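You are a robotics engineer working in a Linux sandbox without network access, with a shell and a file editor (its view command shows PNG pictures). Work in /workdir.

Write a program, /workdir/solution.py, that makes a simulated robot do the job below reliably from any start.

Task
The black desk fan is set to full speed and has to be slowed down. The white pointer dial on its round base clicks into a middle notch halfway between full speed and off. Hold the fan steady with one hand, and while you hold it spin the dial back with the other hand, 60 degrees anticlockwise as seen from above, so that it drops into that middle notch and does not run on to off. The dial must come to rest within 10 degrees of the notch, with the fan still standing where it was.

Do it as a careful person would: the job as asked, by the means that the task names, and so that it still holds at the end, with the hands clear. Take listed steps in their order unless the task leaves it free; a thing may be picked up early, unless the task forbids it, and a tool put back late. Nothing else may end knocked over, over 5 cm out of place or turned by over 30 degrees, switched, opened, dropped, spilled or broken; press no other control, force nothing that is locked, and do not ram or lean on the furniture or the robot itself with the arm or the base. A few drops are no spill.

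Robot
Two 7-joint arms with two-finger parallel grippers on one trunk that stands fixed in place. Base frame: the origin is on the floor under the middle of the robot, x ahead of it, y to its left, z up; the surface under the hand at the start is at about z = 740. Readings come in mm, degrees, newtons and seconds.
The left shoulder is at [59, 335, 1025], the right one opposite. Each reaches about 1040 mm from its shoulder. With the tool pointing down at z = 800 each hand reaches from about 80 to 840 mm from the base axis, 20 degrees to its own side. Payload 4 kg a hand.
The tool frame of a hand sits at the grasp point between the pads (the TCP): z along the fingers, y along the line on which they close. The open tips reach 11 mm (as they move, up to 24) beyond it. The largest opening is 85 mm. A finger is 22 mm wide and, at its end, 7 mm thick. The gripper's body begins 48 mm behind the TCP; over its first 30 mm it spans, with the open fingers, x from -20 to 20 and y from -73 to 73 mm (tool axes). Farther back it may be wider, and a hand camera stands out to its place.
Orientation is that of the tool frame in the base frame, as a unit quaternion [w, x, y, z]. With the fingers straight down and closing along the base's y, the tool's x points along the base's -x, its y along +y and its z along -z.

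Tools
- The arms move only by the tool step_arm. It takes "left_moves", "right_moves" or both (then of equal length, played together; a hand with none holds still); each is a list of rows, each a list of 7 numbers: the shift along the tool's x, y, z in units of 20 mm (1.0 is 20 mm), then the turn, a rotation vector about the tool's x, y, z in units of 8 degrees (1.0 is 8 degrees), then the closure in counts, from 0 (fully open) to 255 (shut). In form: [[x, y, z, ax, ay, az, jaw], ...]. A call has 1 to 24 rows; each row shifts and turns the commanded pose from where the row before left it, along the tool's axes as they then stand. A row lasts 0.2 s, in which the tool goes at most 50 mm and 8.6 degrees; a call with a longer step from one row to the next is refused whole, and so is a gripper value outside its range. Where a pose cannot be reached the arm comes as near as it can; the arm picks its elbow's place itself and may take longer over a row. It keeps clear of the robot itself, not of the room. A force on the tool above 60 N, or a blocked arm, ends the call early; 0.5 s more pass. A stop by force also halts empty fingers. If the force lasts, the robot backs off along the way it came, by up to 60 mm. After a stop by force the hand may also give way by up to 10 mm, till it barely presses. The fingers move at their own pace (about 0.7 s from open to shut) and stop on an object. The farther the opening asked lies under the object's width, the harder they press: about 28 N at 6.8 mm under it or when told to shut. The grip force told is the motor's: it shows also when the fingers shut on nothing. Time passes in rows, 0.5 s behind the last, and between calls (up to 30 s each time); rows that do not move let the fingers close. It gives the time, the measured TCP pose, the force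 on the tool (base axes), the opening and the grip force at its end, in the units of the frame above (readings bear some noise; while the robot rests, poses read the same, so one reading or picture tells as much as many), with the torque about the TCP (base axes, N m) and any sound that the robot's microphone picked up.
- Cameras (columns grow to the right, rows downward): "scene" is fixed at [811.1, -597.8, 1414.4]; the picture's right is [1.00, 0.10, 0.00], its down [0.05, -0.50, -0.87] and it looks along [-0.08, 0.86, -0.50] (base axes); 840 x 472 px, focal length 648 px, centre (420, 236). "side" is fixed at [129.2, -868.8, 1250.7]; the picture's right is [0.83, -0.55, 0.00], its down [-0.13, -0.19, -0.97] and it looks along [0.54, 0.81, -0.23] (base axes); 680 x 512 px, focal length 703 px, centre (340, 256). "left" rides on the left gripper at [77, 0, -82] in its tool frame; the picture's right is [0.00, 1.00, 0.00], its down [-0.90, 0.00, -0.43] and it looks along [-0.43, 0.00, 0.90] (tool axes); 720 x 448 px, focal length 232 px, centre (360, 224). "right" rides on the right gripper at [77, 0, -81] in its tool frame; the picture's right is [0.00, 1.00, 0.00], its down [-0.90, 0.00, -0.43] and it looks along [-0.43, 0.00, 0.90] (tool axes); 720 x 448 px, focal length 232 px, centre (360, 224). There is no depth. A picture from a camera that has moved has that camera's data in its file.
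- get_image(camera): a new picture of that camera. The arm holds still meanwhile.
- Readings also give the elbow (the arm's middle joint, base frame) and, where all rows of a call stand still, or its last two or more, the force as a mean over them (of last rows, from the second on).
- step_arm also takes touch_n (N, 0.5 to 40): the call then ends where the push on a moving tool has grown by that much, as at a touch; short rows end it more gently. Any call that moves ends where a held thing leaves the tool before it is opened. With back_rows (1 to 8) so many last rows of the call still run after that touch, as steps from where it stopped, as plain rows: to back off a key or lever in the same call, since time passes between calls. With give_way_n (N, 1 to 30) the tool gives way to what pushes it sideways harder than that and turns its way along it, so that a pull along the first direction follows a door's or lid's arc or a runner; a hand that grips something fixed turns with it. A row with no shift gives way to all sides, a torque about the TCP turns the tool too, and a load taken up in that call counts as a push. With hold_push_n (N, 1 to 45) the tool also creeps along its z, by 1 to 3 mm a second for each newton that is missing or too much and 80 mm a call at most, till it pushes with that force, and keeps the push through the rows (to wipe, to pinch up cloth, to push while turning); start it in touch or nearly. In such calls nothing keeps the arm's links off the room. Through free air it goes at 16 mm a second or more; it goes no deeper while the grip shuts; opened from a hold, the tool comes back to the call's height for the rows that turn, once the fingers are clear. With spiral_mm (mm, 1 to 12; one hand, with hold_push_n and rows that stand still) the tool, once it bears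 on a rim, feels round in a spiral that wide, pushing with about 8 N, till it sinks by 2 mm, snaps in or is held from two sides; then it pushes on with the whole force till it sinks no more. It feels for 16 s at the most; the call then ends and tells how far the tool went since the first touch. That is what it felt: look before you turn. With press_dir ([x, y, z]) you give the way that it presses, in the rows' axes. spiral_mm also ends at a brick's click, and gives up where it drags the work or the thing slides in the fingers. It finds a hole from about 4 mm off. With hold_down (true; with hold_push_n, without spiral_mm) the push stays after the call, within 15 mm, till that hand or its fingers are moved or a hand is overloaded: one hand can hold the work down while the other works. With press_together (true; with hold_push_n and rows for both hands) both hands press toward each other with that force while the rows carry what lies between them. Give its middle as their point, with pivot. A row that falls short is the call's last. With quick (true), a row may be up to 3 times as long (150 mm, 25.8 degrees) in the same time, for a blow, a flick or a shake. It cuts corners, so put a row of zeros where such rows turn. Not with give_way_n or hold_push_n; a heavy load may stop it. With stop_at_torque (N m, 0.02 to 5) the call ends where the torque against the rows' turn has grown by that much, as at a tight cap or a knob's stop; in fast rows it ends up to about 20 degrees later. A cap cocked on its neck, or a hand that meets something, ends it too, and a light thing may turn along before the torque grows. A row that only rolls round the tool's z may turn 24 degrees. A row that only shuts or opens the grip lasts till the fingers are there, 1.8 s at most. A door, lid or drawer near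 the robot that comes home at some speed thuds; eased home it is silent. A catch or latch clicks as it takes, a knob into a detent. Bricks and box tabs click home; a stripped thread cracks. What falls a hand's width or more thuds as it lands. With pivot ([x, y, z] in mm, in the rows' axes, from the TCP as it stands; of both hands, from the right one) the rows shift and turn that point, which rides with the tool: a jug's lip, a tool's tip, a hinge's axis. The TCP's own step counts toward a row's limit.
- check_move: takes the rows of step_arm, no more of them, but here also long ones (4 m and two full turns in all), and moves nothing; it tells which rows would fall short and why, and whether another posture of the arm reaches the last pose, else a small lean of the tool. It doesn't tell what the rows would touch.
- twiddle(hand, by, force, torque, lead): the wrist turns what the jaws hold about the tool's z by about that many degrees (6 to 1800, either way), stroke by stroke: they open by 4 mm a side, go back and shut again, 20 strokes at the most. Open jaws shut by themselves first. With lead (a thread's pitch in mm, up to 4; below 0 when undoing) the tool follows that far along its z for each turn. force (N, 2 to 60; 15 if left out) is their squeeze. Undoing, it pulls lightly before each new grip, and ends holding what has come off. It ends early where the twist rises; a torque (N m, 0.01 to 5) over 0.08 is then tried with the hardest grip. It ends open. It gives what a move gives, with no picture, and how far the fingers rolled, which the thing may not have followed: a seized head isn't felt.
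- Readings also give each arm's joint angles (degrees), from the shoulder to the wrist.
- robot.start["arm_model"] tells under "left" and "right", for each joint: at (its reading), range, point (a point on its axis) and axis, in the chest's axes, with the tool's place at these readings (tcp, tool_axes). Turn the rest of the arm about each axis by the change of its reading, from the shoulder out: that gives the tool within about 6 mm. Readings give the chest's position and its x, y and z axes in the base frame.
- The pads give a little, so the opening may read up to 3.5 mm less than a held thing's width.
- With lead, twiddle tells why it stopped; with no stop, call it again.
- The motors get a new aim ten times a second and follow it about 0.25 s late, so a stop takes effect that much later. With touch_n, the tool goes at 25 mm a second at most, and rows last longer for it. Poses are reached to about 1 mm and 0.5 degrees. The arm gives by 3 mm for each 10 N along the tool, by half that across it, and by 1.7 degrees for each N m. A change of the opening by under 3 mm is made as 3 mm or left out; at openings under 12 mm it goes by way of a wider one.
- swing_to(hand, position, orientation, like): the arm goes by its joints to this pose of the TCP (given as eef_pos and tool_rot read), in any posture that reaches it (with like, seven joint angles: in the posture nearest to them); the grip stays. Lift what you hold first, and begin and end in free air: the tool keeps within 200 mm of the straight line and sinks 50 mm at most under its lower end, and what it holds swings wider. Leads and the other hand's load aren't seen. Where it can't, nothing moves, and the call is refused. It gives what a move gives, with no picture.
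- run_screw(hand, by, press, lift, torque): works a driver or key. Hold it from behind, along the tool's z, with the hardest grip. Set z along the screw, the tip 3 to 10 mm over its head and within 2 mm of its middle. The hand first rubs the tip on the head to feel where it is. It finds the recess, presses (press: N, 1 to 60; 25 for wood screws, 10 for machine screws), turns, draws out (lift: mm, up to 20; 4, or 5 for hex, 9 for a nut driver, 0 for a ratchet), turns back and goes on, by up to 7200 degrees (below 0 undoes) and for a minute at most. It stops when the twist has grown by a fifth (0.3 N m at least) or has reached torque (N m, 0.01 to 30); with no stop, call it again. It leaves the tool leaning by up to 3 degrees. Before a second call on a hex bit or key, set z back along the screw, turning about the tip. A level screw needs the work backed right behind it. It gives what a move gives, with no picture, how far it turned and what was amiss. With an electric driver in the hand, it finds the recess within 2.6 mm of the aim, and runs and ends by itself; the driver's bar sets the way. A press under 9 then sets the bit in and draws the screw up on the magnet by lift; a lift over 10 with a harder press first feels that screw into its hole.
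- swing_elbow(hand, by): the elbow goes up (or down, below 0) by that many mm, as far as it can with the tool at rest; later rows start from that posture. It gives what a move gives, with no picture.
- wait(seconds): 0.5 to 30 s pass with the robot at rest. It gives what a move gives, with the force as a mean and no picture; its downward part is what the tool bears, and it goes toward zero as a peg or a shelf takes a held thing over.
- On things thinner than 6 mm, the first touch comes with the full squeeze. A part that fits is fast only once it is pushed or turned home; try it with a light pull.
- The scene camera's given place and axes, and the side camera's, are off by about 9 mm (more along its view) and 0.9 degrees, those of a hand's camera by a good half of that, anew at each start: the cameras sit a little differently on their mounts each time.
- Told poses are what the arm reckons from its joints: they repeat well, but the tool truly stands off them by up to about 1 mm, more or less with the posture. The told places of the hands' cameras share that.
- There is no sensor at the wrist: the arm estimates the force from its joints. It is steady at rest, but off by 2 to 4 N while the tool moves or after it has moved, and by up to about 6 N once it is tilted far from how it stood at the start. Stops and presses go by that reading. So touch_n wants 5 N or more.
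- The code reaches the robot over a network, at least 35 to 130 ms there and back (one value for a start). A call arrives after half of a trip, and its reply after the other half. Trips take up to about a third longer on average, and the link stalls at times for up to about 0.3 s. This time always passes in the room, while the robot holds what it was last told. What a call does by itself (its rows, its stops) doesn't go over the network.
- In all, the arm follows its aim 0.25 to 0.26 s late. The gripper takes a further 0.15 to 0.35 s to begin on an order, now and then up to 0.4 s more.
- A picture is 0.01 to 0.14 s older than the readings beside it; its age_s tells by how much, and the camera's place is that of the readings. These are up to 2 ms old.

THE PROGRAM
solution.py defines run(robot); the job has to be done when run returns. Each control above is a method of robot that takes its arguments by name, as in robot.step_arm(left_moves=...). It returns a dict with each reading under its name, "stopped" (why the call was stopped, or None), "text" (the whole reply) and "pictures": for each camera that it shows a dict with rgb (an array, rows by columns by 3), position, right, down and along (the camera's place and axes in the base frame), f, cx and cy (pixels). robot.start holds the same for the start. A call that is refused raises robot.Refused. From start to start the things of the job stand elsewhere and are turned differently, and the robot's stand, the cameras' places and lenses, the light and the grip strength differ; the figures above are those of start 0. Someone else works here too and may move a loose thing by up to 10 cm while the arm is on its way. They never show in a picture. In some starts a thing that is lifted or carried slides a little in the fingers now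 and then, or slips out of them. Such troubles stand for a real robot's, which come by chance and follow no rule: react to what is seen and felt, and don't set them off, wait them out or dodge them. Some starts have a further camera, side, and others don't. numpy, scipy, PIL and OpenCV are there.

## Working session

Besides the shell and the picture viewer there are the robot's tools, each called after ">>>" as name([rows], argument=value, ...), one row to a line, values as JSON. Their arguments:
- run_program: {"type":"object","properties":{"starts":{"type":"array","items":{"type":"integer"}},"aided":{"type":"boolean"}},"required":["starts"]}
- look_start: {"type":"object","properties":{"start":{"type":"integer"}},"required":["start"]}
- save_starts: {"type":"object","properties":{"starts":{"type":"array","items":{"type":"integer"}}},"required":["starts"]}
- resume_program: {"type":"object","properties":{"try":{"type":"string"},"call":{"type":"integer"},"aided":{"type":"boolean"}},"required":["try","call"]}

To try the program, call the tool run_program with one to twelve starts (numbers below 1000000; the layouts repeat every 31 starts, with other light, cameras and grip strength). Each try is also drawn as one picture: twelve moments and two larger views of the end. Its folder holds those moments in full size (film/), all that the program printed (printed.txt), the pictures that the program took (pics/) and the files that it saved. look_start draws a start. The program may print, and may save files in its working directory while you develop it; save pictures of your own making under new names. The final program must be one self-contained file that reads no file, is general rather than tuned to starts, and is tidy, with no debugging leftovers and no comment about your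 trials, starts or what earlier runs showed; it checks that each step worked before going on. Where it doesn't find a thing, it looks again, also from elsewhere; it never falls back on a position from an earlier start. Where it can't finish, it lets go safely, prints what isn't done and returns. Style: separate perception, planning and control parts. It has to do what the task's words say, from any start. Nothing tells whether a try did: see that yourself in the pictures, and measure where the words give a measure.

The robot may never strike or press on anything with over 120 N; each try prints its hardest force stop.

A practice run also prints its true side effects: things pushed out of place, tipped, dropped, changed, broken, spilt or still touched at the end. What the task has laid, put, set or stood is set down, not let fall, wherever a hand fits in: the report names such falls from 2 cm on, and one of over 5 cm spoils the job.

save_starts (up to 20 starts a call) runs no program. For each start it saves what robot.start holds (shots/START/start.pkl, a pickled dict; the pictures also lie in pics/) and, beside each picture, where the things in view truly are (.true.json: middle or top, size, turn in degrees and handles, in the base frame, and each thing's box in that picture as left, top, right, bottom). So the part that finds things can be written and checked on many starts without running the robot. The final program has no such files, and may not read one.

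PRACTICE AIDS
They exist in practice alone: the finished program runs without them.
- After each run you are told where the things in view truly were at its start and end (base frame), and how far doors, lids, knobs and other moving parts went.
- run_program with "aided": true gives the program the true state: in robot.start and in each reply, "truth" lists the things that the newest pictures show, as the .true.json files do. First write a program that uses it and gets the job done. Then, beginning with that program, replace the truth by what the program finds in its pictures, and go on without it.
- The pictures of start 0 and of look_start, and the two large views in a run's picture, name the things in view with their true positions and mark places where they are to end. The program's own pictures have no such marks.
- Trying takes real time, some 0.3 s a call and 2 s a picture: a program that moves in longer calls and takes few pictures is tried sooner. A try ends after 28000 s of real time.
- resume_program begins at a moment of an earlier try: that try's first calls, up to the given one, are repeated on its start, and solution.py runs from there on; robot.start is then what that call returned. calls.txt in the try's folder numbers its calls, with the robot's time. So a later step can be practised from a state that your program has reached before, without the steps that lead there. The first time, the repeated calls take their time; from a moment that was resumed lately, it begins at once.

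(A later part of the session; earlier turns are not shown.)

>>> run_program(starts=[1,3,8,10,14,17,27,29], aided=true)

```text
start 1: the program ran to its end; ended at 69 s after 31 calls; force stops 0; side effects: none; picture: runs/006_start1/film.png
truly, at the start (base frame, mm): desk fan middle [792.0, 26.0, 939.0], turned -93.0 degrees; desk fan speed dial middle [722.0, 30.0, 787.0], turned to 120.0 degrees (shut 0.0, open 120.0); desk fan vanes middle [750.0, 28.0, 1005.0], turned to 47650.0 degrees (shut 0.0, open 180.0); dusty fan vane middle [503.0, -380.0, 742.0], turned -92.0 degrees; rust-spotted fan vane middle [639.0, -380.0, 742.0], turned -89.0 degrees; plain brown fan vane middle [760.0, -380.0, 742.0], turned -90.0 degrees
truly, at the end (base frame, mm): desk fan middle [790.0, 25.0, 939.0], turned -92.0 degrees; desk fan speed dial middle [720.0, 28.0, 787.0], turned to 60.0 degrees (shut 0.0, open 120.0); desk fan cord middle [926.0, -131.0, 780.0]; plain brown fan vane middle [760.0, -380.0, 742.0], turned -90.0 degrees; desk fan vanes middle [749.0, 27.0, 1005.0], turned to 301847.4 degrees (shut 0.0, open 180.0); rust-spotted fan vane middle [639.0, -380.0, 742.0], turned -89.0 degrees; desk fan plug middle [1037.0, -180.0, 930.0], turned -90.0 degrees; dusty fan vane middle [503.0, -380.0, 742.0], turned -92.0 degrees
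truly, parts that move: desk fan speed dial turns from 0 (shut) to 120 (open) degrees: 120 at the start, 60 to 120 on the way, 60 at the end; desk fan vanes turns from 0 (shut) to 180 (open) degrees: 47650 at the start, 47650 to 301847 on the way, 301847 at the end
] None [] | ([787.0, 26.0, 877.0], -93.0, 0) 120.0
swing clearance 80.17713702311949
29.3 swing left err [ 0.2 -0.2 -0. ] [-0. -0.  0.] F [0.3, 1.7, 3.6] M [0.33, 0.56, -0.04] op 85.2 0.0 q [-26  61 -11 116  77 -64  -2] None [] | ([787.0, 26.0, 877.0], -93.0, 0) 120.0
33.5 close right err [0.3 0.7 0.2] [-0.1 -0.1 -0.2] F [-4.1, -2.4, -2.4] M [0.36, 0.01, -0.46] op 60.5 0.1 q [ -3  90  -6  38  91 -81 -68] None [] | ([787.0, 26.0, 877.0], -93.0, 0) 120.0
35.5 in right err [-0.2  1.  -0.3] [-0.1 -0.1 -0.2] F [-3.3, -2.3, -3.0] M [0.4, -0.06, -0.37] op 60.5 0.0 q [  2  92  -7  33  90 -78 -70] None [] | ([787.0, 26.0, 877.0], -93.0, 0) 120.0
37.4 grip right err [ 0.3  0.3 -0.6] [-0.3 -0.  -0.8] F [-0.6, -3.9, -2.5] M [0.26, -0.41, -0.22] op 40.4 25.2 q [  2  92  -7  34  89 -77 -69] None [] | ([787.0, 26.0, 877.0], -93.0, 0) 120.0
41.4 close left err [-0.   0.1 -0. ] [ 0. -0. -0.] F [0.4, 0.5, 3.1] M [0.07, 0.66, -0.13] op 54.3 0.0 q [-12  70 -17 100  63 -56  -2] None [] | ([787.0, 26.0, 878.0], -93.0, 0) 120.0
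43.4 in left err [-0.1 -0.9  0.4] [-0.1 -0.1  0. ] F [-0.8, 0.9, 3.1] M [0.2, 0.45, 0.01] op 54.3 0.1 q [ -6  71 -18  93  60 -52  -5] None [] | ([787.0, 26.0, 878.0], -93.0, 0) 120.0
45.5 grip left err [ 0.3 -0.3  0.8] [-0. -0.  0.] F [0.9, 0.9, 5.3] M [0.34, 0.54, 0.06] op 31.2 25.9 q [ -7  71 -18  94  60 -52  -5] None [] | ([787.0, 26.0, 877.0], -93.0, 0) 120.0
50.3 sweep left err [ 0.2 -0.   1.1] [0.1 0.1 0.2] F [1.5, 0.8, 5.4] M [0.08, 1.01, 0.01] op 31.2 26.0 q [ 25  74 -28  94 -42 -82  30] None ['heard: click'] | ([786.0, 26.0, 877.0], -93.0, 0) 60.1
52.3 grip left err [ 0.1 -0.   0.9] [0.1 0.1 0.2] F [-0.7, 0.2, 1.9] M [-0.02, 0.81, 0.04] op 54.0 0.0 q [ 25  74 -28  94 -42 -82  30] None [] | ([786.0, 26.0, 878.0], -93.0, 0) 60.1
57.4 back left err [-0.5  0.5  0.1] [0.1 0.3 0.1] F [-1.0, -0.4, 4.7] M [0.45, 0.56, 0.1] op 54.0 0.0 q [ -6  71 -18  94  60 -52  -5] None [] | ([786.0, 25.0, 878.0], -93.0, 0) 60.1
62.1 out left err [-0.5 -0.   0.6] [0.  0.1 0. ] F [-0.2, 0.0, 2.2] M [0.0, 0.3, 0.1] op 54.0 0.0 q [-27  61 -12 116  76 -64  -1] None [] | ([786.0, 25.0, 878.0], -92.0, 0) 60.0
63.8 grip right err [-0.1  0.9  0.3] [-0.1  0.  -0.2] F [-1.8, -1.7, -3.0] M [0.4, 0.06, -0.13] op 60.5 0.0 q [  2  92  -7  33  89 -78 -70] None [] | ([786.0, 25.0, 877.0], -92.0, 0) 60.0
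68.4 out right err [0.2 1.3 0.4] [-0.1 -0.  -0. ] F [-2.5, -0.5, -2.5] M [0.26, 0.12, -0.33] op 60.5 0.1 q [-14  84  -2  45  95 -93 -52] None [] | ([786.0, 25.0, 877.0], -92.0, 0) 60.0

start 3: the program ran to its end; ended at 65 s after 31 calls; force stops 0; side effects: none; picture: runs/006_start3/film.png
truly, at the start (base frame, mm): desk fan middle [731.0, 101.0, 939.0], turned -79.0 degrees; desk fan speed dial middle [662.0, 87.0, 787.0], turned to 120.0 degrees (shut 0.0, open 120.0); desk fan vanes middle [690.0, 93.0, 1005.0], turned to 48450.9 degrees (shut 0.0, open 180.0); dusty fan vane middle [453.0, -380.0, 742.0], turned -92.0 degrees; rust-spotted fan vane middle [589.0, -380.0, 742.0], turned -89.0 degrees
truly, at the end (base frame, mm): desk fan middle [730.0, 101.0, 939.0], turned -79.0 degrees; desk fan speed dial middle [662.0, 87.0, 787.0], turned to 59.9 degrees (shut 0.0, open 120.0); desk fan vanes middle [690.0, 93.0, 1005.0], turned to 290376.7 degrees (shut 0.0, open 180.0)
truly, parts that move: desk fan speed dial turns from 0 (shut) to 120 (open) degrees: 120 at the start, 59.5 to 120 on the way, 59.9 at the end; desk fan vanes turns from 0 (shut) to 180 (open) degrees: 48450.9 at the start, 48450.9 to 290377 on the way, 290377 at the end
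7314118
26.7 swing right err [-0.6  0.  -0.3] [ 0.2 -0.2 -0.3] F [-4.4, 2.5, -1.5] M [-0.14, -0.17, -0.08] op 85.3 0.0 q [  73   70  -10   69 -101  -87   40] None [] | ([726.0, 100.0, 877.0], -79.0, 0) 120.0
31.2 close left err [-0.6 -0.2 -0. ] [-0.1  0.1 -0. ] F [-0.7, 0.9, 0.0] M [-0.17, -0.09, 0.11] op 60.3 0.0 q [-14  90  -7  36 106 -95 -62] None [] | ([726.0, 100.0, 877.0], -79.0, 0) 120.0
33.3 in left err [-0.3 -0.2 -0.4] [-0.1  0.1 -0. ] F [-1.1, 0.8, 0.1] M [-0.13, -0.13, 0.21] op 60.3 0.1 q [-11  89 -10  40 106 -90 -60] None [] | ([726.0, 100.0, 877.0], -79.0, 0) 120.0
35.2 grip left err [ 0.1  0.3 -0.1] [0.1 0.  0.5] F [-1.4, 0.6, 0.8] M [-0.07, -0.6, 0.0] op 36.0 28.0 q [-11  89 -10  40 106 -90 -59] None [] | ([726.0, 100.0, 877.0], -79.0, 0) 120.0
39.2 close right err [ 0.4 -0.1  0.5] [-0.1  0.1 -0.1] F [-5.9, 1.8, -1.9] M [-0.23, -0.22, -0.11] op 54.5 0.0 q [ 61  68  -2  90 -75 -66  23] None [] | ([726.0, 100.0, 878.0], -79.0, 0) 120.0
41.4 in right err [-0.1 -0.1  0.2] [-0.1  0.1 -0.1] F [-5.5, 1.2, -2.5] M [-0.07, -0.42, -0.08] op 54.5 0.0 q [ 56  69  -1  84 -72 -62  27] None [] | ([726.0, 100.0, 877.0], -79.0, 0) 120.0
43.2 grip right err [-0.2  0.1 -0.1] [-0.1  0.1 -0.1] F [-5.1, 1.1, -1.4] M [-0.09, -0.16, -0.12] op 31.6 28.0 q [ 56  69  -1  84 -72 -62  27] None [] | ([726.0, 100.0, 877.0], -79.0, 0) 120.0
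48.0 sweep right err [-0.2 -0.7 -0.2] [ 0.3 -0.1 -0. ] F [-1.7, 0.8, -1.8] M [0.23, -0.09, -0.12] op 31.6 27.7 q [ 25  66   6 101  37 -64 -13] None ['heard: click'] | ([726.0, 100.0, 878.0], -79.0, 0) 59.5
49.2 grip right err [-0.3 -0.6 -0. ] [0.2 0.1 0. ] F [-2.2, 0.9, -1.6] M [0.13, -0.09, -0.16] op 53.9 0.0 q [ 25  66   6 101  37 -64 -13] None [] | ([726.0, 100.0, 878.0], -79.0, 0) 59.6
54.5 back right err [-0.9 -0.6  0.2] [-0.2 -0.   0.2] F [-4.0, 1.2, -2.7] M [-0.15, -0.31, 0.02] op 53.9 0.1 q [ 56  69   0  84 -72 -61  26] None [] | ([726.0, 100.0, 878.0], -79.0, 0) 59.7
59.2 out right err [-0.6  0.1 -1. ] [ 0.  -0.1 -0.1] F [-5.7, 1.9, -1.8] M [-0.13, -0.23, 0.03] op 53.9 0.0 q [  74   70   -9   69 -101  -87   40] None [] | ([726.0, 100.0, 878.0], -79.0, 0) 59.8
60.5 grip left err [-0.1  0.2 -0.1] [-0.1  0.1 -0. ] F [-0.1, 0.1, 0.0] M [-0.04, -0.29, -0.15] op 60.3 0.1 q [-11  89  -9  40 106 -90 -60] None [] | ([726.0, 100.0, 877.0], -79.0, 0) 59.8
65.1 out left err [-0.1 -0.4  0.1] [-0.1 -0.2  0.2] F [0.9, -2.2, 0.4] M [0.02, -0.2, -0.24] op 60.3 0.1 q [-31  74  -7  70 106 -90 -36] None [] | ([726.0, 100.0, 877.0], -79.0, 0) 59.9

start 8: the program ran to its end; ended at 70 s after 37 calls; force stops 0; side effects: none; picture: runs/006_start8/film.png
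truly, at the start (base frame, mm): desk fan middle [780.0, 90.0, 939.0], turned 164.0 degrees; desk fan speed dial middle [799.0, 157.0, 787.0], turned to 120.0 degrees (shut 0.0, open 120.0); desk fan vanes middle [791.0, 130.0, 1005.0], turned to 47860.7 degrees (shut 0.0, open 180.0); rust-spotted fan vane middle [539.0, -330.0, 742.0], turned -89.0 degrees; dusty fan vane middle [403.0, -330.0, 742.0], turned -92.0 degrees; plain brown fan vane middle [660.0, -330.0, 742.0], turned -90.0 degrees; desk fan cord middle [799.0, -7.0, 818.0]; desk fan plug middle [937.0, -130.0, 930.0], turned -90.0 degrees
truly, at the end (base frame, mm): desk fan middle [792.0, 86.0, 939.0], turned 171.0 degrees; desk fan speed dial middle [803.0, 155.0, 787.0], turned to 60.2 degrees (shut 0.0, open 120.0); desk fan cord middle [821.0, -5.0, 807.0]; desk fan plug middle [937.0, -130.0, 930.0], turned -91.0 degrees; plain brown fan vane middle [660.0, -330.0, 742.0], turned -90.0 degrees; desk fan vanes middle [798.0, 127.0, 1005.0], turned to 300820.1 degrees (shut 0.0, open 180.0); rust-spotted fan vane middle [539.0, -330.0, 742.0], turned -89.0 degrees; dusty fan vane middle [403.0, -330.0, 742.0], turned -92.0 degrees
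truly, parts that move: desk fan speed dial turns from 0 (shut) to 120 (open) degrees: 120 at the start, 60.2 to 120 on the way, 60.2 at the end; desk fan vanes turns from 0 (shut) to 180 (open) degrees: 47860.7 at the start, 47860.7 to 300820 on the way, 300820 at the end
12  49  81 -66 -40] None [] | ([787.0, 92.0, 877.0], 168.0, 0) 120.0
38.8 close left err [-0.1  0.4  0.2] [-0.1  0.  -0.3] F [0.6, -1.9, -1.2] M [0.2, -0.3, 0.06] op 54.4 0.0 q [-20  84  -9  52 103 -76 -46] None [] | ([787.0, 92.0, 877.0], 168.0, 0) 120.0
40.9 in left err [ 0.4  0.8 -0.2] [-0.1  0.  -0.3] F [0.4, -1.4, 3.3] M [0.69, 0.06, 0.11] op 54.4 0.0 q [-15  85 -10  49 100 -72 -48] None [] | ([788.0, 92.0, 877.0], 168.0, 0) 120.0
42.5 grip left err [-0.   0.7  0.6] [-0.2 -0.  -0.3] F [-0.2, -1.3, 2.1] M [0.71, 0.03, -0.09] op 30.7 31.0 q [-15  85 -10  49 100 -72 -48] None [] | ([788.0, 92.0, 877.0], 168.0, 0) 119.6
46.4 sweep left err [-0.5  0.5  0.3] [0.1 0.1 0.3] F [-2.1, -0.2, 0.7] M [0.62, -0.23, 0.18] op 30.7 30.8 q [-15  76 -23  93  42 -56   9] None [] | ([788.0, 92.0, 877.0], 169.0, 0) 83.3
47.7 grip left err [-0.4  0.4  0.5] [ 0.1 -0.3 -0. ] F [-1.4, 0.1, 0.2] M [0.52, -0.12, 0.11] op 54.4 0.0 q [-15  76 -23  93  42 -56   9] None [] | ([788.0, 92.0, 877.0], 169.0, 0) 83.3
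51.2 back left err [-0.7  0.4 -0.5] [-0.1 -0.3  0.1] F [0.6, -2.0, -1.1] M [0.27, -0.25, 0.11] op 54.4 0.0 q [-16  84 -13  52 102 -69 -46] None [] | ([789.0, 92.0, 877.0], 169.0, 0) 83.3
52.8 grip left err [-0.4  0.6  0.1] [-0.1  0.1  0. ] F [1.5, -3.1, 0.9] M [0.44, -0.24, -0.08] op 31.1 30.1 q [-16  85 -13  51 102 -70 -46] None [] | ([789.0, 92.0, 877.0], 169.0, 0) 83.7
55.0 sweep left err [-0.4  0.6 -0.1] [-0.1  0.1  0.1] F [-0.3, -2.2, 0.4] M [0.53, -0.4, 0.09] op 31.1 30.7 q [-21  78 -25  83  69 -50  -8] None ['heard: click'] | ([789.0, 92.0, 877.0], 169.0, 0) 60.6
56.3 grip left err [0.1 0.8 0.5] [0.  0.  0.1] F [1.1, -2.7, -0.2] M [0.5, -0.24, 0.16] op 53.6 0.0 q [-21  78 -25  83  69 -50  -8] None [] | ([789.0, 92.0, 878.0], 169.0, 0) 60.5
58.8 back left err [-1.3  0.4 -0.5] [ 0.  -0.2  0.1] F [0.2, -0.2, 0.3] M [0.36, -0.25, 0.09] op 53.6 0.0 q [-17  84 -14  52 104 -69 -46] None [] | ([789.0, 92.0, 877.0], 169.0, 0) 60.4
63.6 out left err [-0.9  0.7  0.5] [-0.1  0.1 -0. ] F [0.1, -2.1, 2.2] M [0.65, -0.1, 0.15] op 53.6 0.1 q [-40  69 -16  91  97 -66 -22] None [] | ([789.0, 92.0, 878.0], 169.0, 0) 60.3
65.3 grip right err [ 4.1 -6.4 -2. ] [-1.7 -0.1  0.1] F [-2.0, 3.4, 2.5] M [-0.33, 0.32, -0.33] op 59.6 0.1 q [  5  87 -12  50  80 -65 -39] None [] | ([789.0, 92.0, 877.0], 169.0, 0) 60.3
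70.0 out right err [ 0.1  0.9 -0.1] [-0.1 -0.  -0. ] F [2.1, 5.3, 3.8] M [-0.43, 0.2, 0.19] op 59.9 0.0 q [-10  80  -5  56  92 -85 -45] None [] | ([793.0, 91.0, 877.0], 171.0, 0) 60.2

start 10: the program ran to its end; ended at 77 s after 37 calls; force stops 0; side effects: none; picture: runs/006_start10/film.png
truly, at the start (base frame, mm): desk fan middle [567.0, 19.0, 939.0], turned -62.0 degrees; desk fan speed dial middle [505.0, -14.0, 787.0], turned to 120.0 degrees (shut 0.0, open 120.0); desk fan vanes middle [531.0, 0.0, 1005.0], turned to 48703.8 degrees (shut 0.0, open 180.0); rust-spotted fan vane middle [539.0, -430.0, 742.0], turned -89.0 degrees; desk fan cord middle [771.0, -150.0, 812.0]; dusty fan vane middle [403.0, -430.0, 742.0], turned -92.0 degrees; plain brown fan vane middle [660.0, -430.0, 742.0], turned -90.0 degrees; desk fan plug middle [937.0, -230.0, 930.0], turned -90.0 degrees
truly, at the end (base frame, mm): desk fan middle [568.0, 19.0, 939.0], turned -62.0 degrees; desk fan speed dial middle [505.0, -14.0, 787.0], turned to 60.2 degrees (shut 0.0, open 120.0); rust-spotted fan vane middle [539.0, -430.0, 742.0], turned -89.0 degrees; dusty fan vane middle [403.0, -430.0, 742.0], turned -92.0 degrees; desk fan vanes middle [531.0, 0.0, 1005.0], turned to 327034.8 degrees (shut 0.0, open 180.0); plain brown fan vane middle [660.0, -430.0, 742.0], turned -90.0 degrees; desk fan cord middle [771.0, -150.0, 812.0]
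truly, parts that move: desk fan speed dial turns from 0 (shut) to 120 (open) degrees: 120 at the start, 60.2 to 120 on the way, 60.2 at the end; desk fan vanes turns from 0 (shut) to 180 (open) degrees: 48703.8 at the start, 48703.8 to 327035 on the way, 327035 at the end
63.0, 17.0, 877.0], -62.0, 0) 120.0
43.5 close right err [-0.4  0.3  0.3] [-0.  -0.1  0.1] F [-0.5, 0.7, -1.8] M [0.47, -0.12, -0.46] op 54.3 0.2 q [-19  86 -26 139  47 -80  51] None [] | ([563.0, 17.0, 877.0], -62.0, 0) 120.0
45.7 in right err [0.6 0.6 0.1] [-0.1  0.   0.1] F [-0.4, -0.6, -1.6] M [0.28, -0.15, -0.36] op 54.0 0.0 q [-13  83 -32 132  40 -76  47] None [] | ([563.0, 17.0, 877.0], -62.0, 0) 120.0
47.8 grip right err [-0.5  0.7 -0.1] [ 0.2 -0.1  0.1] F [-2.4, 0.9, -1.8] M [0.42, -0.07, -0.29] op 30.8 21.5 q [-13  83 -32 132  40 -76  47] None [] | ([563.0, 17.0, 877.0], -62.0, 0) 120.0
51.1 sweep right err [-0.6  0.6 -0.1] [0.  0.1 0.5] F [-2.6, 2.9, -2.5] M [0.55, 0.61, -0.27] op 30.8 22.0 q [-18  75 -27 102 104 -54 -11] None [] | ([563.0, 17.0, 877.0], -62.0, 0) 84.3
52.3 grip right err [ 0.5 -0.1 -0.3] [-0.1 -0.1  0.1] F [0.1, 2.2, -2.9] M [0.6, 0.39, -0.37] op 54.3 0.0 q [-18  75 -27 102 104 -54 -11] None [] | ([563.0, 17.0, 877.0], -62.0, 0) 84.2
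55.9 back right err [-0.1 -0.4 -0.6] [ 0.2 -0.1  0.2] F [-0.8, -0.7, -2.6] M [0.67, -0.03, -0.32] op 54.3 0.1 q [-15  85 -34 132  40 -73  49] None [] | ([563.0, 17.0, 877.0], -62.0, 0) 84.2
57.3 grip right err [-0.9  0.2 -0.4] [ 0.2 -0.1  0.2] F [-3.3, 0.4, -2.6] M [0.7, -0.24, -0.37] op 31.5 21.7 q [-15  85 -34 132  40 -73  49] None [] | ([563.0, 17.0, 877.0], -62.0, 0) 84.5
60.6 sweep right err [-0.7  0.1 -0.6] [ 0.  -0.1  0.2] F [-0.6, 0.0, -3.0] M [0.73, 0.57, -0.46] op 31.5 22.1 q [-25  78 -35 114  84 -44  12] None ['heard: click'] | ([563.0, 17.0, 877.0], -62.0, 0) 60.6
62.8 grip right err [-0.7  0.1  0.1] [ 0.  -0.1  0.2] F [0.3, 0.9, -2.6] M [0.63, 0.37, -0.33] op 54.0 0.0 q [-25  78 -35 114  84 -44  12] None [] | ([563.0, 17.0, 877.0], -62.0, 0) 60.5
65.6 back right err [-0.2 -1.1 -0.1] [ 0.2 -0.  -0. ] F [-0.1, 1.1, -2.2] M [0.44, 0.0, -0.48] op 54.0 0.0 q [-17  86 -36 132  39 -72  52] None [] | ([563.0, 17.0, 877.0], -62.0, 0) 60.4
70.4 out right err [-0.8 -0.4  0.1] [ 0.2 -0.1 -0.1] F [-0.9, 1.3, -3.5] M [0.8, 0.37, -0.52] op 54.0 0.0 q [-40  65 -18 108 120 -67 -15] None [] | ([563.0, 17.0, 877.0], -62.0, 0) 60.3
71.7 grip left err [-0.1 -1.2 -0.2] [ 0.1 -0.   0. ] F [-1.8, -2.9, 1.0] M [0.12, -0.06, 0.18] op 60.4 0.1 q [-17  90 -43  61 143 -78 -49] None [] | ([563.0, 17.0, 877.0], -62.0, 0) 60.3
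76.3 out left err [-0.4 -0.9  0. ] [ 0.4 -0.   0. ] F [-2.4, -4.4, 1.2] M [0.01, -0.28, 0.11] op 60.0 0.1 q [ -25   92  -41   33  146 -107  -62] None [] | ([563.0, 17.0, 877.0], -62.0, 0) 60.2

start 14: the program ran to its end; ended at 63 s after 31 calls; force stops 0; side effects: none; picture: runs/006_start14/film.png
truly, at the start (base frame, mm): desk fan middle [794.0, 99.0, 939.0], turned -97.0 degrees; desk fan speed dial middle [724.0, 109.0, 787.0], turned to 120.0 degrees (shut 0.0, open 120.0); desk fan vanes middle [753.0, 105.0, 1005.0], turned to 47734.3 degrees (shut 0.0, open 180.0); dusty fan vane middle [453.0, -380.0, 742.0], turned -92.0 degrees; rust-spotted fan vane middle [589.0, -380.0, 742.0], turned -89.0 degrees
truly, at the end (base frame, mm): desk fan middle [793.0, 100.0, 939.0], turned -98.0 degrees; desk fan speed dial middle [723.0, 109.0, 787.0], turned to 60.0 degrees (shut 0.0, open 120.0); desk fan cord middle [898.0, -96.0, 781.0]; desk fan plug middle [987.0, -180.0, 930.0], turned -90.0 degrees; desk fan vanes middle [752.0, 105.0, 1005.0], turned to 281945.9 degrees (shut 0.0, open 180.0); plain brown fan vane middle [710.0, -380.0, 742.0], turned -90.0 degrees; rust-spotted fan vane middle [589.0, -380.0, 742.0], turned -89.0 degrees; dusty fan vane middle [453.0, -380.0, 742.0], turned -92.0 degrees
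truly, parts that move: desk fan speed dial turns from 0 (shut) to 120 (open) degrees: 120 at the start, 60 to 120 on the way, 60 at the end; desk fan vanes turns from 0 (shut) to 180 (open) degrees: 47734.3 at the start, 47734.3 to 281946 on the way, 281946 at the end
120.0
swing clearance 95.86172233773686
26.8 swing left err [-0.3 -0.4 -0.4] [ 0.1 -0.1  0.1] F [2.0, -0.9, 1.4] M [0.1, 0.13, 0.32] op 85.3 0.1 q [-35  62 -10 102  96 -67 -16] None [] | ([789.0, 100.0, 877.0], -97.0, 0) 120.0
30.9 close right err [-0.3  0.8 -1. ] [-0.   0.  -0.3] F [-2.5, -3.1, 3.1] M [-0.25, -0.06, -0.38] op 60.3 0.0 q [  3  91  -7  36  88 -76 -68] None [] | ([789.0, 100.0, 877.0], -97.0, 0) 120.0
32.8 in right err [-0.8  0.4 -0.8] [ 0.1 -0.  -0.3] F [-2.2, 0.6, 3.6] M [-0.47, -0.02, -0.12] op 60.3 0.0 q [  8  94  -7  27  87 -72 -73] None [] | ([789.0, 100.0, 877.0], -97.0, 0) 120.0
34.5 grip right err [0.5 0.4 0.4] [-0.3  0.2 -0.6] F [-3.5, -1.8, 4.1] M [-0.38, -0.32, -0.54] op 40.3 26.7 q [  8  94  -7  28  87 -72 -72] None [] | ([789.0, 100.0, 877.0], -97.0, 0) 120.0
38.5 close left err [ 0.  -0.5 -0.4] [ 0.1 -0.2  0.1] F [0.6, -0.2, 0.5] M [0.11, 0.09, 0.51] op 54.3 0.1 q [-21  71 -16  94  83 -57 -14] None [] | ([789.0, 100.0, 877.0], -98.0, 0) 120.0
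40.4 in left err [ 0.1 -0.5  0.1] [ 0.1 -0.2  0.1] F [-0.3, 1.1, -0.1] M [-0.05, 0.11, 0.41] op 54.3 0.1 q [-16  72 -18  89  80 -53 -16] None [] | ([789.0, 100.0, 877.0], -98.0, 0) 120.0
41.6 grip left err [ 0.  -0.2  0.5] [ 0.3 -0.2  0.1] F [0.5, 1.0, 0.0] M [-0.14, 0.06, 0.41] op 31.2 27.7 q [-16  72 -18  89  80 -53 -16] None [] | ([788.0, 100.0, 877.0], -98.0, 0) 120.0
46.3 sweep left err [-0.8  0.6 -0.4] [-0.1  0.   0.4] F [-2.4, 4.6, 0.4] M [0.13, 0.07, 0.12] op 31.2 27.7 q [ 11  74 -31 107 -26 -85  28] None ['heard: click'] | ([788.0, 100.0, 878.0], -98.0, 0) 60.1
47.5 grip left err [-0.5 -0.7 -0. ] [-0.1  0.  -0.1] F [-0.4, -0.3, 1.2] M [0.12, 0.02, 0.56] op 54.1 0.1 q [ 11  74 -31 107 -26 -85  28] None [] | ([788.0, 100.0, 878.0], -98.0, 0) 60.0
52.6 back left err [-0.6  0.5  0.2] [-0.   0.   0.2] F [0.8, -0.4, 0.2] M [0.06, 0.13, 0.39] op 54.1 0.0 q [-18  72 -19  88  83 -52 -17] None [] | ([788.0, 100.0, 878.0], -98.0, 0) 60.0
57.2 out left err [-0.9  0.2  0.6] [ 0.1 -0.   0.1] F [2.0, -0.1, -0.5] M [-0.07, 0.15, -0.05] op 54.1 0.2 q [-37  63 -12 101  99 -66 -18] None [] | ([788.0, 100.0, 878.0], -98.0, 0) 60.0
58.8 grip right err [-0.4  1.4  0.3] [ 0.2  0.2 -1.6] F [-1.0, -1.0, 2.1] M [-0.13, 0.02, -0.22] op 60.3 0.1 q [  8  95  -7  26  87 -73 -72] None [] | ([788.0, 100.0, 877.0], -98.0, 0) 60.0
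63.3 out right err [0.  1.4 0.1] [-0.1 -0.  -0. ] F [-1.2, -1.3, 3.2] M [-0.26, 0.09, -0.1] op 60.3 0.0 q [ -9  81  -3  53  91 -86 -46] None [] | ([788.0, 100.0, 877.0], -98.0, 0) 60.0

start 17: the program ran to its end; ended at 66 s after 37 calls; force stops 0; side effects: none; picture: runs/006_start17/film.png
truly, at the start (base frame, mm): desk fan middle [907.0, 98.0, 939.0], turned -8.0 degrees; desk fan speed dial middle [897.0, 28.0, 787.0], turned to 120.0 degrees (shut 0.0, open 120.0); dusty fan vane middle [503.0, -380.0, 742.0], turned -92.0 degrees; rust-spotted fan vane middle [639.0, -380.0, 742.0], turned -89.0 degrees
truly, at the end (base frame, mm): desk fan middle [907.0, 98.0, 939.0], turned -9.0 degrees; desk fan speed dial middle [896.0, 29.0, 787.0], turned to 60.0 degrees (shut 0.0, open 120.0); desk fan vanes middle [900.0, 57.0, 1005.0], turned to 286661.1 degrees (shut 0.0, open 180.0); desk fan cord middle [1026.0, -65.0, 777.0]; rust-spotted fan vane middle [639.0, -380.0, 742.0], turned -89.0 degrees; plain brown fan vane middle [760.0, -380.0, 742.0], turned -90.0 degrees; desk fan plug middle [1037.0, -180.0, 930.0], turned -90.0 degrees; dusty fan vane middle [503.0, -380.0, 742.0], turned -92.0 degrees
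truly, parts that move: desk fan speed dial turns from 0 (shut) to 120 (open) degrees: 120 at the start, 59.9 to 120 on the way, 60 at the end; desk fan vanes turns from 0 (shut) to 180 (open) degrees: 113633 at the start, 113633 to 286661 on the way, 286661 at the end
55  62 -56 -27] None [] | ([906.0, 93.0, 877.0], -8.0, 0) 120.0
36.3 close right err [ 0.1  0.4 -0.3] [ 0.1  0.1 -0.1] F [0.9, 0.0, 1.2] M [0.04, 0.13, 0.11] op 54.4 0.1 q [ 19  74  -8  81  -1 -53   8] None [] | ([906.0, 93.0, 877.0], -8.0, 0) 120.0
38.2 in right err [-0.6  0.3 -0.7] [ 0.1  0.1 -0.1] F [-0.4, -0.7, 0.2] M [-0.08, -0.22, 0.09] op 54.4 0.1 q [ 20  78  -7  67  -2 -43   8] None [] | ([906.0, 93.0, 877.0], -8.0, 0) 120.0
40.0 grip right err [-0.3  0.3 -0.7] [ 0.1  0.1 -0.1] F [0.1, -0.6, 0.9] M [-0.18, 0.01, 0.11] op 30.8 25.4 q [ 20  78  -7  66  -2 -43   8] None [] | ([906.0, 93.0, 877.0], -8.0, 0) 120.0
43.1 sweep right err [-0.5  0.7 -0.5] [ 0.3 -0.2  0.1] F [-1.7, 1.6, 0.0] M [-0.12, -0.01, 0.21] op 30.8 26.3 q [  5  88  -8  38  83 -48 -53] None [] | ([906.0, 93.0, 877.0], -9.0, 0) 83.3
44.3 grip right err [ 0.6 -0.5 -0.5] [ 0.2 -0.1  0.2] F [1.2, -0.8, 0.6] M [-0.11, -0.09, 0.36] op 54.4 0.1 q [  5  88  -7  37  83 -48 -54] None [] | ([906.0, 93.0, 877.0], -9.0, 0) 83.0
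47.8 back right err [-0.2 -0.3  0.2] [ 0.2  0.  -0. ] F [-0.3, -0.5, 0.7] M [-0.29, 0.02, 0.12] op 54.4 0.0 q [ 19  78 -11  67  -3 -43  13] None [] | ([906.0, 93.0, 877.0], -9.0, 0) 83.0
49.7 grip right err [-0.3 -0.2  0.2] [ 0.1  0.  -0. ] F [0.4, -0.2, 0.6] M [-0.23, 0.01, 0.1] op 31.2 26.0 q [ 19  78 -11  67  -4 -43  13] None [] | ([906.0, 93.0, 877.0], -9.0, 0) 83.0
51.9 sweep right err [-0.4  0.1  0.4] [ 0.1 -0.3  0.1] F [1.3, 0.5, -0.9] M [-0.25, -0.1, -0.12] op 31.2 25.8 q [  4  82 -21  57  56 -35 -18] None ['heard: click'] | ([906.0, 93.0, 877.0], -9.0, 0) 59.9
53.1 grip right err [ 0.1 -0.1  0.4] [ 0.  -0.1  0.1] F [-0.1, 0.9, -0.5] M [-0.05, -0.06, 0.12] op 54.4 0.1 q [  4  83 -21  57  55 -35 -18] None [] | ([906.0, 93.0, 877.0], -9.0, 0) 59.9
55.5 back right err [ 0.5 -0.4  0.3] [ 0.   0.2 -0. ] F [0.6, -0.5, 0.1] M [-0.06, -0.04, 0.02] op 54.4 0.1 q [ 18  79 -13  66  -3 -43  15] None [] | ([906.0, 93.0, 877.0], -9.0, 0) 59.9
60.3 out right err [-0.6 -0.4  0.2] [0.1 0.2 0. ] F [0.7, -0.4, 1.5] M [0.1, 0.05, 0.05] op 54.4 0.0 q [ 15  65 -15 113  -3 -76  14] None [] | ([906.0, 93.0, 877.0], -9.0, 0) 59.9
61.7 grip left err [ 0.4 -0.6 -0.4] [-0.1 -0.  -0. ] F [-1.3, -2.4, 0.3] M [0.0, -0.06, 0.79] op 59.6 0.0 q [ -5  85 -13  55  63 -57 -27] None [] | ([906.0, 93.0, 877.0], -9.0, 0) 59.9
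66.2 out left err [ 0.3 -1.  -0.1] [-0. -0. -0.] F [-0.6, -2.4, -0.1] M [0.05, -0.06, 0.77] op 59.6 0.0 q [-22  71 -10  88  70 -73 -16] None [] | ([906.0, 93.0, 877.0], -9.0, 0) 60.0

start 27: the program ran to its end; ended at 72 s after 37 calls; force stops 0; side effects: none; picture: runs/006_start27/film.png
truly, at the start (base frame, mm): desk fan middle [907.0, 25.0, 939.0], turned 164.0 degrees; desk fan speed dial middle [927.0, 92.0, 787.0], turned to 120.0 degrees (shut 0.0, open 120.0)
truly, at the end (base frame, mm): desk fan middle [907.0, 25.0, 939.0], turned 164.0 degrees; desk fan speed dial middle [927.0, 92.0, 787.0], turned to 60.0 degrees (shut 0.0, open 120.0); desk fan cord middle [915.0, -88.0, 820.0]; desk fan plug middle [1037.0, -230.0, 930.0], turned -90.0 degrees; desk fan vanes middle [919.0, 65.0, 1005.0], turned to 310536.3 degrees (shut 0.0, open 180.0); plain brown fan vane middle [760.0, -430.0, 742.0], turned -90.0 degrees; rust-spotted fan vane middle [639.0, -430.0, 742.0], turned -89.0 degrees; dusty fan vane middle [503.0, -430.0, 742.0], turned -92.0 degrees
truly, parts that move: desk fan speed dial turns from 0 (shut) to 120 (open) degrees: 120 at the start, 59.9 to 120 on the way, 60 at the end; desk fan vanes turns from 0 (shut) to 180 (open) degrees: 119150 at the start, 119150 to 310536 on the way, 310536 at the end
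 -49] None [] | ([909.0, 30.0, 877.0], 164.0, 0) 120.0
41.1 close left err [-0.1  0.1  0.2] [ 0.1 -0.2  0.2] F [1.1, -0.3, -0.4] M [-0.08, 0.0, -0.33] op 54.4 0.0 q [ -9  90  -6  37  87 -63 -53] None [] | ([909.0, 30.0, 877.0], 164.0, 0) 120.0
43.2 in left err [-0.4 -0.2  0.1] [ 0.  -0.2  0.2] F [0.8, -2.0, 0.2] M [0.06, 0.02, -0.09] op 54.4 0.1 q [ -4  96  -4  22  88 -59 -63] None [] | ([909.0, 30.0, 877.0], 164.0, 0) 120.0
45.2 grip left err [-0.2 -0.1  0.1] [ 0.1 -0.2  0.2] F [0.7, -1.9, 0.4] M [0.03, -0.02, -0.12] op 30.7 20.4 q [ -4  96  -4  22  88 -59 -63] None [] | ([909.0, 30.0, 877.0], 164.0, 0) 119.9
48.4 sweep left err [-0.5 -0.   0.1] [-0.3  0.   0.2] F [0.9, -2.3, -1.3] M [0.17, -0.19, -0.07] op 30.7 20.7 q [  2  82 -20  68  19 -47  10] None [] | ([909.0, 30.0, 877.0], 164.0, 0) 84.4
49.8 grip left err [-0.5 -0.  -0.1] [ 0.2 -0.   0.2] F [1.4, -1.3, -0.8] M [-0.05, -0.04, 0.05] op 54.4 0.1 q [  2  82 -20  68  18 -47  10] None [] | ([909.0, 30.0, 877.0], 164.0, 0) 83.8
53.3 back left err [ 0.1 -0.3 -0.6] [-0.1 -0.3 -0.1] F [-1.0, -2.7, -1.3] M [-0.18, -0.12, 0.12] op 54.4 0.1 q [ -4  96  -9  21  93 -58 -64] None [] | ([909.0, 30.0, 877.0], 164.0, 0) 83.8
55.3 grip left err [-0.   0.   0.3] [-0.  -0.3 -0.1] F [-2.1, -2.7, -0.5] M [-0.19, -0.12, 0.05] op 31.2 20.7 q [ -4  96  -9  21  93 -58 -63] None [] | ([909.0, 30.0, 877.0], 164.0, 0) 83.7
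57.5 sweep left err [-0.2 -0.1  0.2] [-0.2 -0.2  0.3] F [1.1, -1.4, 1.8] M [0.25, 0.11, -0.27] op 31.2 20.9 q [ -6  85 -27  61  50 -39  -5] None ['heard: click'] | ([909.0, 30.0, 877.0], 164.0, 0) 59.9
58.7 grip left err [ 0.   0.6 -0.4] [-0.1 -0.3  0.4] F [1.9, -0.8, 1.6] M [0.07, 0.25, -0.2] op 54.7 0.1 q [ -7  85 -27  61  50 -39  -5] None [] | ([909.0, 30.0, 877.0], 164.0, 0) 59.9
61.3 back left err [-0.3 -0.2  0. ] [-0.1  0.1 -0.2] F [1.6, 0.2, -2.3] M [-0.32, -0.17, -0.5] op 54.7 0.0 q [ -5  97 -14  21  97 -58 -63] None [] | ([909.0, 30.0, 877.0], 164.0, 0) 59.9
66.0 out left err [-0.7  0.4 -0.1] [-0.  -0.  -0.2] F [1.1, -0.8, -0.9] M [-0.17, -0.02, -0.38] op 54.7 0.0 q [-25  79 -15  59  98 -67 -44] None [] | ([909.0, 30.0, 877.0], 164.0, 0) 59.9
67.5 grip right err [1.  1.  0.4] [-0.2 -0.  -0. ] F [2.6, 3.7, 0.3] M [-0.04, 0.04, 0.17] op 60.0 0.0 q [  5  94  -9  29  74 -55 -50] None [] | ([909.0, 30.0, 877.0], 164.0, 0) 60.0
72.1 out right err [0.3 1.3 0.5] [-0.2 -0.  -0. ] F [2.9, 3.9, 0.6] M [-0.13, 0.1, 0.2] op 60.0 0.1 q [-13  75  -9  72  76 -72 -29] None [] | ([909.0, 30.0, 877.0], 164.0, 0) 60.0

start 29: the program crashed; ended at 59 s after 21 calls; force stops 0; side effects: table fan tipped; table fan was pushed out of place; table fan is still touched; picture: runs/006_start29/film.png
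truly, at the start (base frame, mm): desk fan middle [586.0, 72.0, 939.0], turned -28.0 degrees; desk fan speed dial middle [553.0, 10.0, 787.0], turned to 120.0 degrees (shut 0.0, open 120.0); desk fan vanes middle [567.0, 35.0, 1005.0], turned to 48535.2 degrees (shut 0.0, open 180.0); rust-spotted fan vane middle [539.0, -380.0, 742.0], turned -89.0 degrees; dusty fan vane middle [403.0, -380.0, 742.0], turned -92.0 degrees; desk fan cord middle [814.0, -75.0, 798.0]; plain brown fan vane middle [660.0, -380.0, 742.0], turned -90.0 degrees; desk fan plug middle [937.0, -180.0, 930.0], turned -90.0 degrees
truly, at the end (base frame, mm): desk fan middle [701.0, 333.0, 893.0], turned -32.0 degrees; desk fan speed dial middle [657.0, 194.0, 811.0], turned to 120.0 degrees (shut 0.0, open 120.0); desk fan vanes middle [675.0, 350.0, 964.0], turned to 298201.0 degrees (shut 0.0, open 180.0); desk fan cord middle [854.0, -6.0, 836.0]
truly, parts that move: desk fan speed dial turns from 0 (shut) to 120 (open) degrees: 120 at the start, 120 to 120 on the way, 120 at the end; desk fan vanes turns from 0 (shut) to 180 (open) degrees: 48535.2 at the start, 48535.2 to 298201 on the way, 298201 at the end
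.1] M [0.0, 0.02, -0.09] op 85.1 0.1 q [ -28   88  -23   37  130 -110  -55] None [] | ([618.0, 24.0, 877.0], -62.0, 0) 120.0
swing clearance 82.84778070613913
34.2 swing right err [-0.2 -0.4  0.1] [-0.1 -0.3 -0. ] F [-2.9, 3.4, 0.6] M [-0.27, 0.05, -0.68] op 85.1 0.2 q [-29  58  -9 114 104 -66 -10] None [] | ([618.0, 24.0, 877.0], -62.0, 0) 120.0
MOVED Fan(x=np.float64(617.6957967679151), y=np.float64(23.757825790541446), facing=-152.0, z=740.0, pointer=60.0)
PLAN left -124.0 0 90 -0.0 0 | -56.0 60 12 -15
swing clearance 78.29564944614083
41.1 swing left err [ 0.3 -0.1  0.1] [-0.3  0.  -0.1] F [0.2, -3.8, -1.0] M [-0.24, 0.24, 0.08] op 85.1 0.1 q [ -21   82   -5   50  112 -106  -46] None [] | ([618.0, 24.0, 877.0], -62.0, 0) 120.0
swing clearance -140.4749696518693
46.4 swing right err [213.6  73.2   2.8] [ 68.9 -34.1 -29.1] F [-8.0, -2.2, 1.9] M [0.03, -1.06, -0.16] op 85.1 0.0 q [  42   53   -8   82   90   10 -103] stopped (right hand): the arm was blocked (hand on something outside); the commanded pose is now the measured one ['stops so far: 1', 'stopped (right hand): the arm was blocked (hand on something outside); the commanded pose is now the measured one'] | ([696.0, 228.0, 874.0], -60.0, 13) 120.0
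MOVED Fan(x=np.float64(697.5615631250838), y=np.float64(219.72237608757916), facing=-148.0, z=740.0, pointer=60.0)
PLAN left -112.0 0 90 -0.0 30 | -24.0 60 18 15
swing clearance 6.251726502560371
51.7 swing left err [2.9 0.6 1.1] [-0.2 -0.  -0. ] F [5.1, -1.7, -3.8] M [0.01, 0.15, 0.34] op 85.1 0.5 q [-50  68  -9 106  98 -82  -7] None ['stops so far: 1'] | ([672.0, 284.0, 853.0], -38.0, 38) 120.0
swing clearance 6.236003427603016
59.2 swing right err [-0.3  0.3  0.6] [ 0.  -0.  -0.1] F [-2.3, 7.5, -2.9] M [-0.37, -0.24, -1.13] op 85.1 0.0 q [ 62  58 -11 125 -46 -81   4] None ['stops so far: 1'] | ([698.0, 290.0, 848.0], -32.0, 40) 120.0
MOVED Fan(x=np.float64(694.7223760875792), y=np.float64(265.56156312508386), facing=-122.0, z=740.0, pointer=60.0)
Traceback (most recent call last):
  File "solution.py", line 452, in run
    try: job(rig)
         ~~~^^^^^
  File "solution.py", line 476, in job
    rig.grip(H,0); fan=rig.look('held',T)
             ^
UnboundLocalError: cannot access local variable 'H' where it is not associated with a value
```

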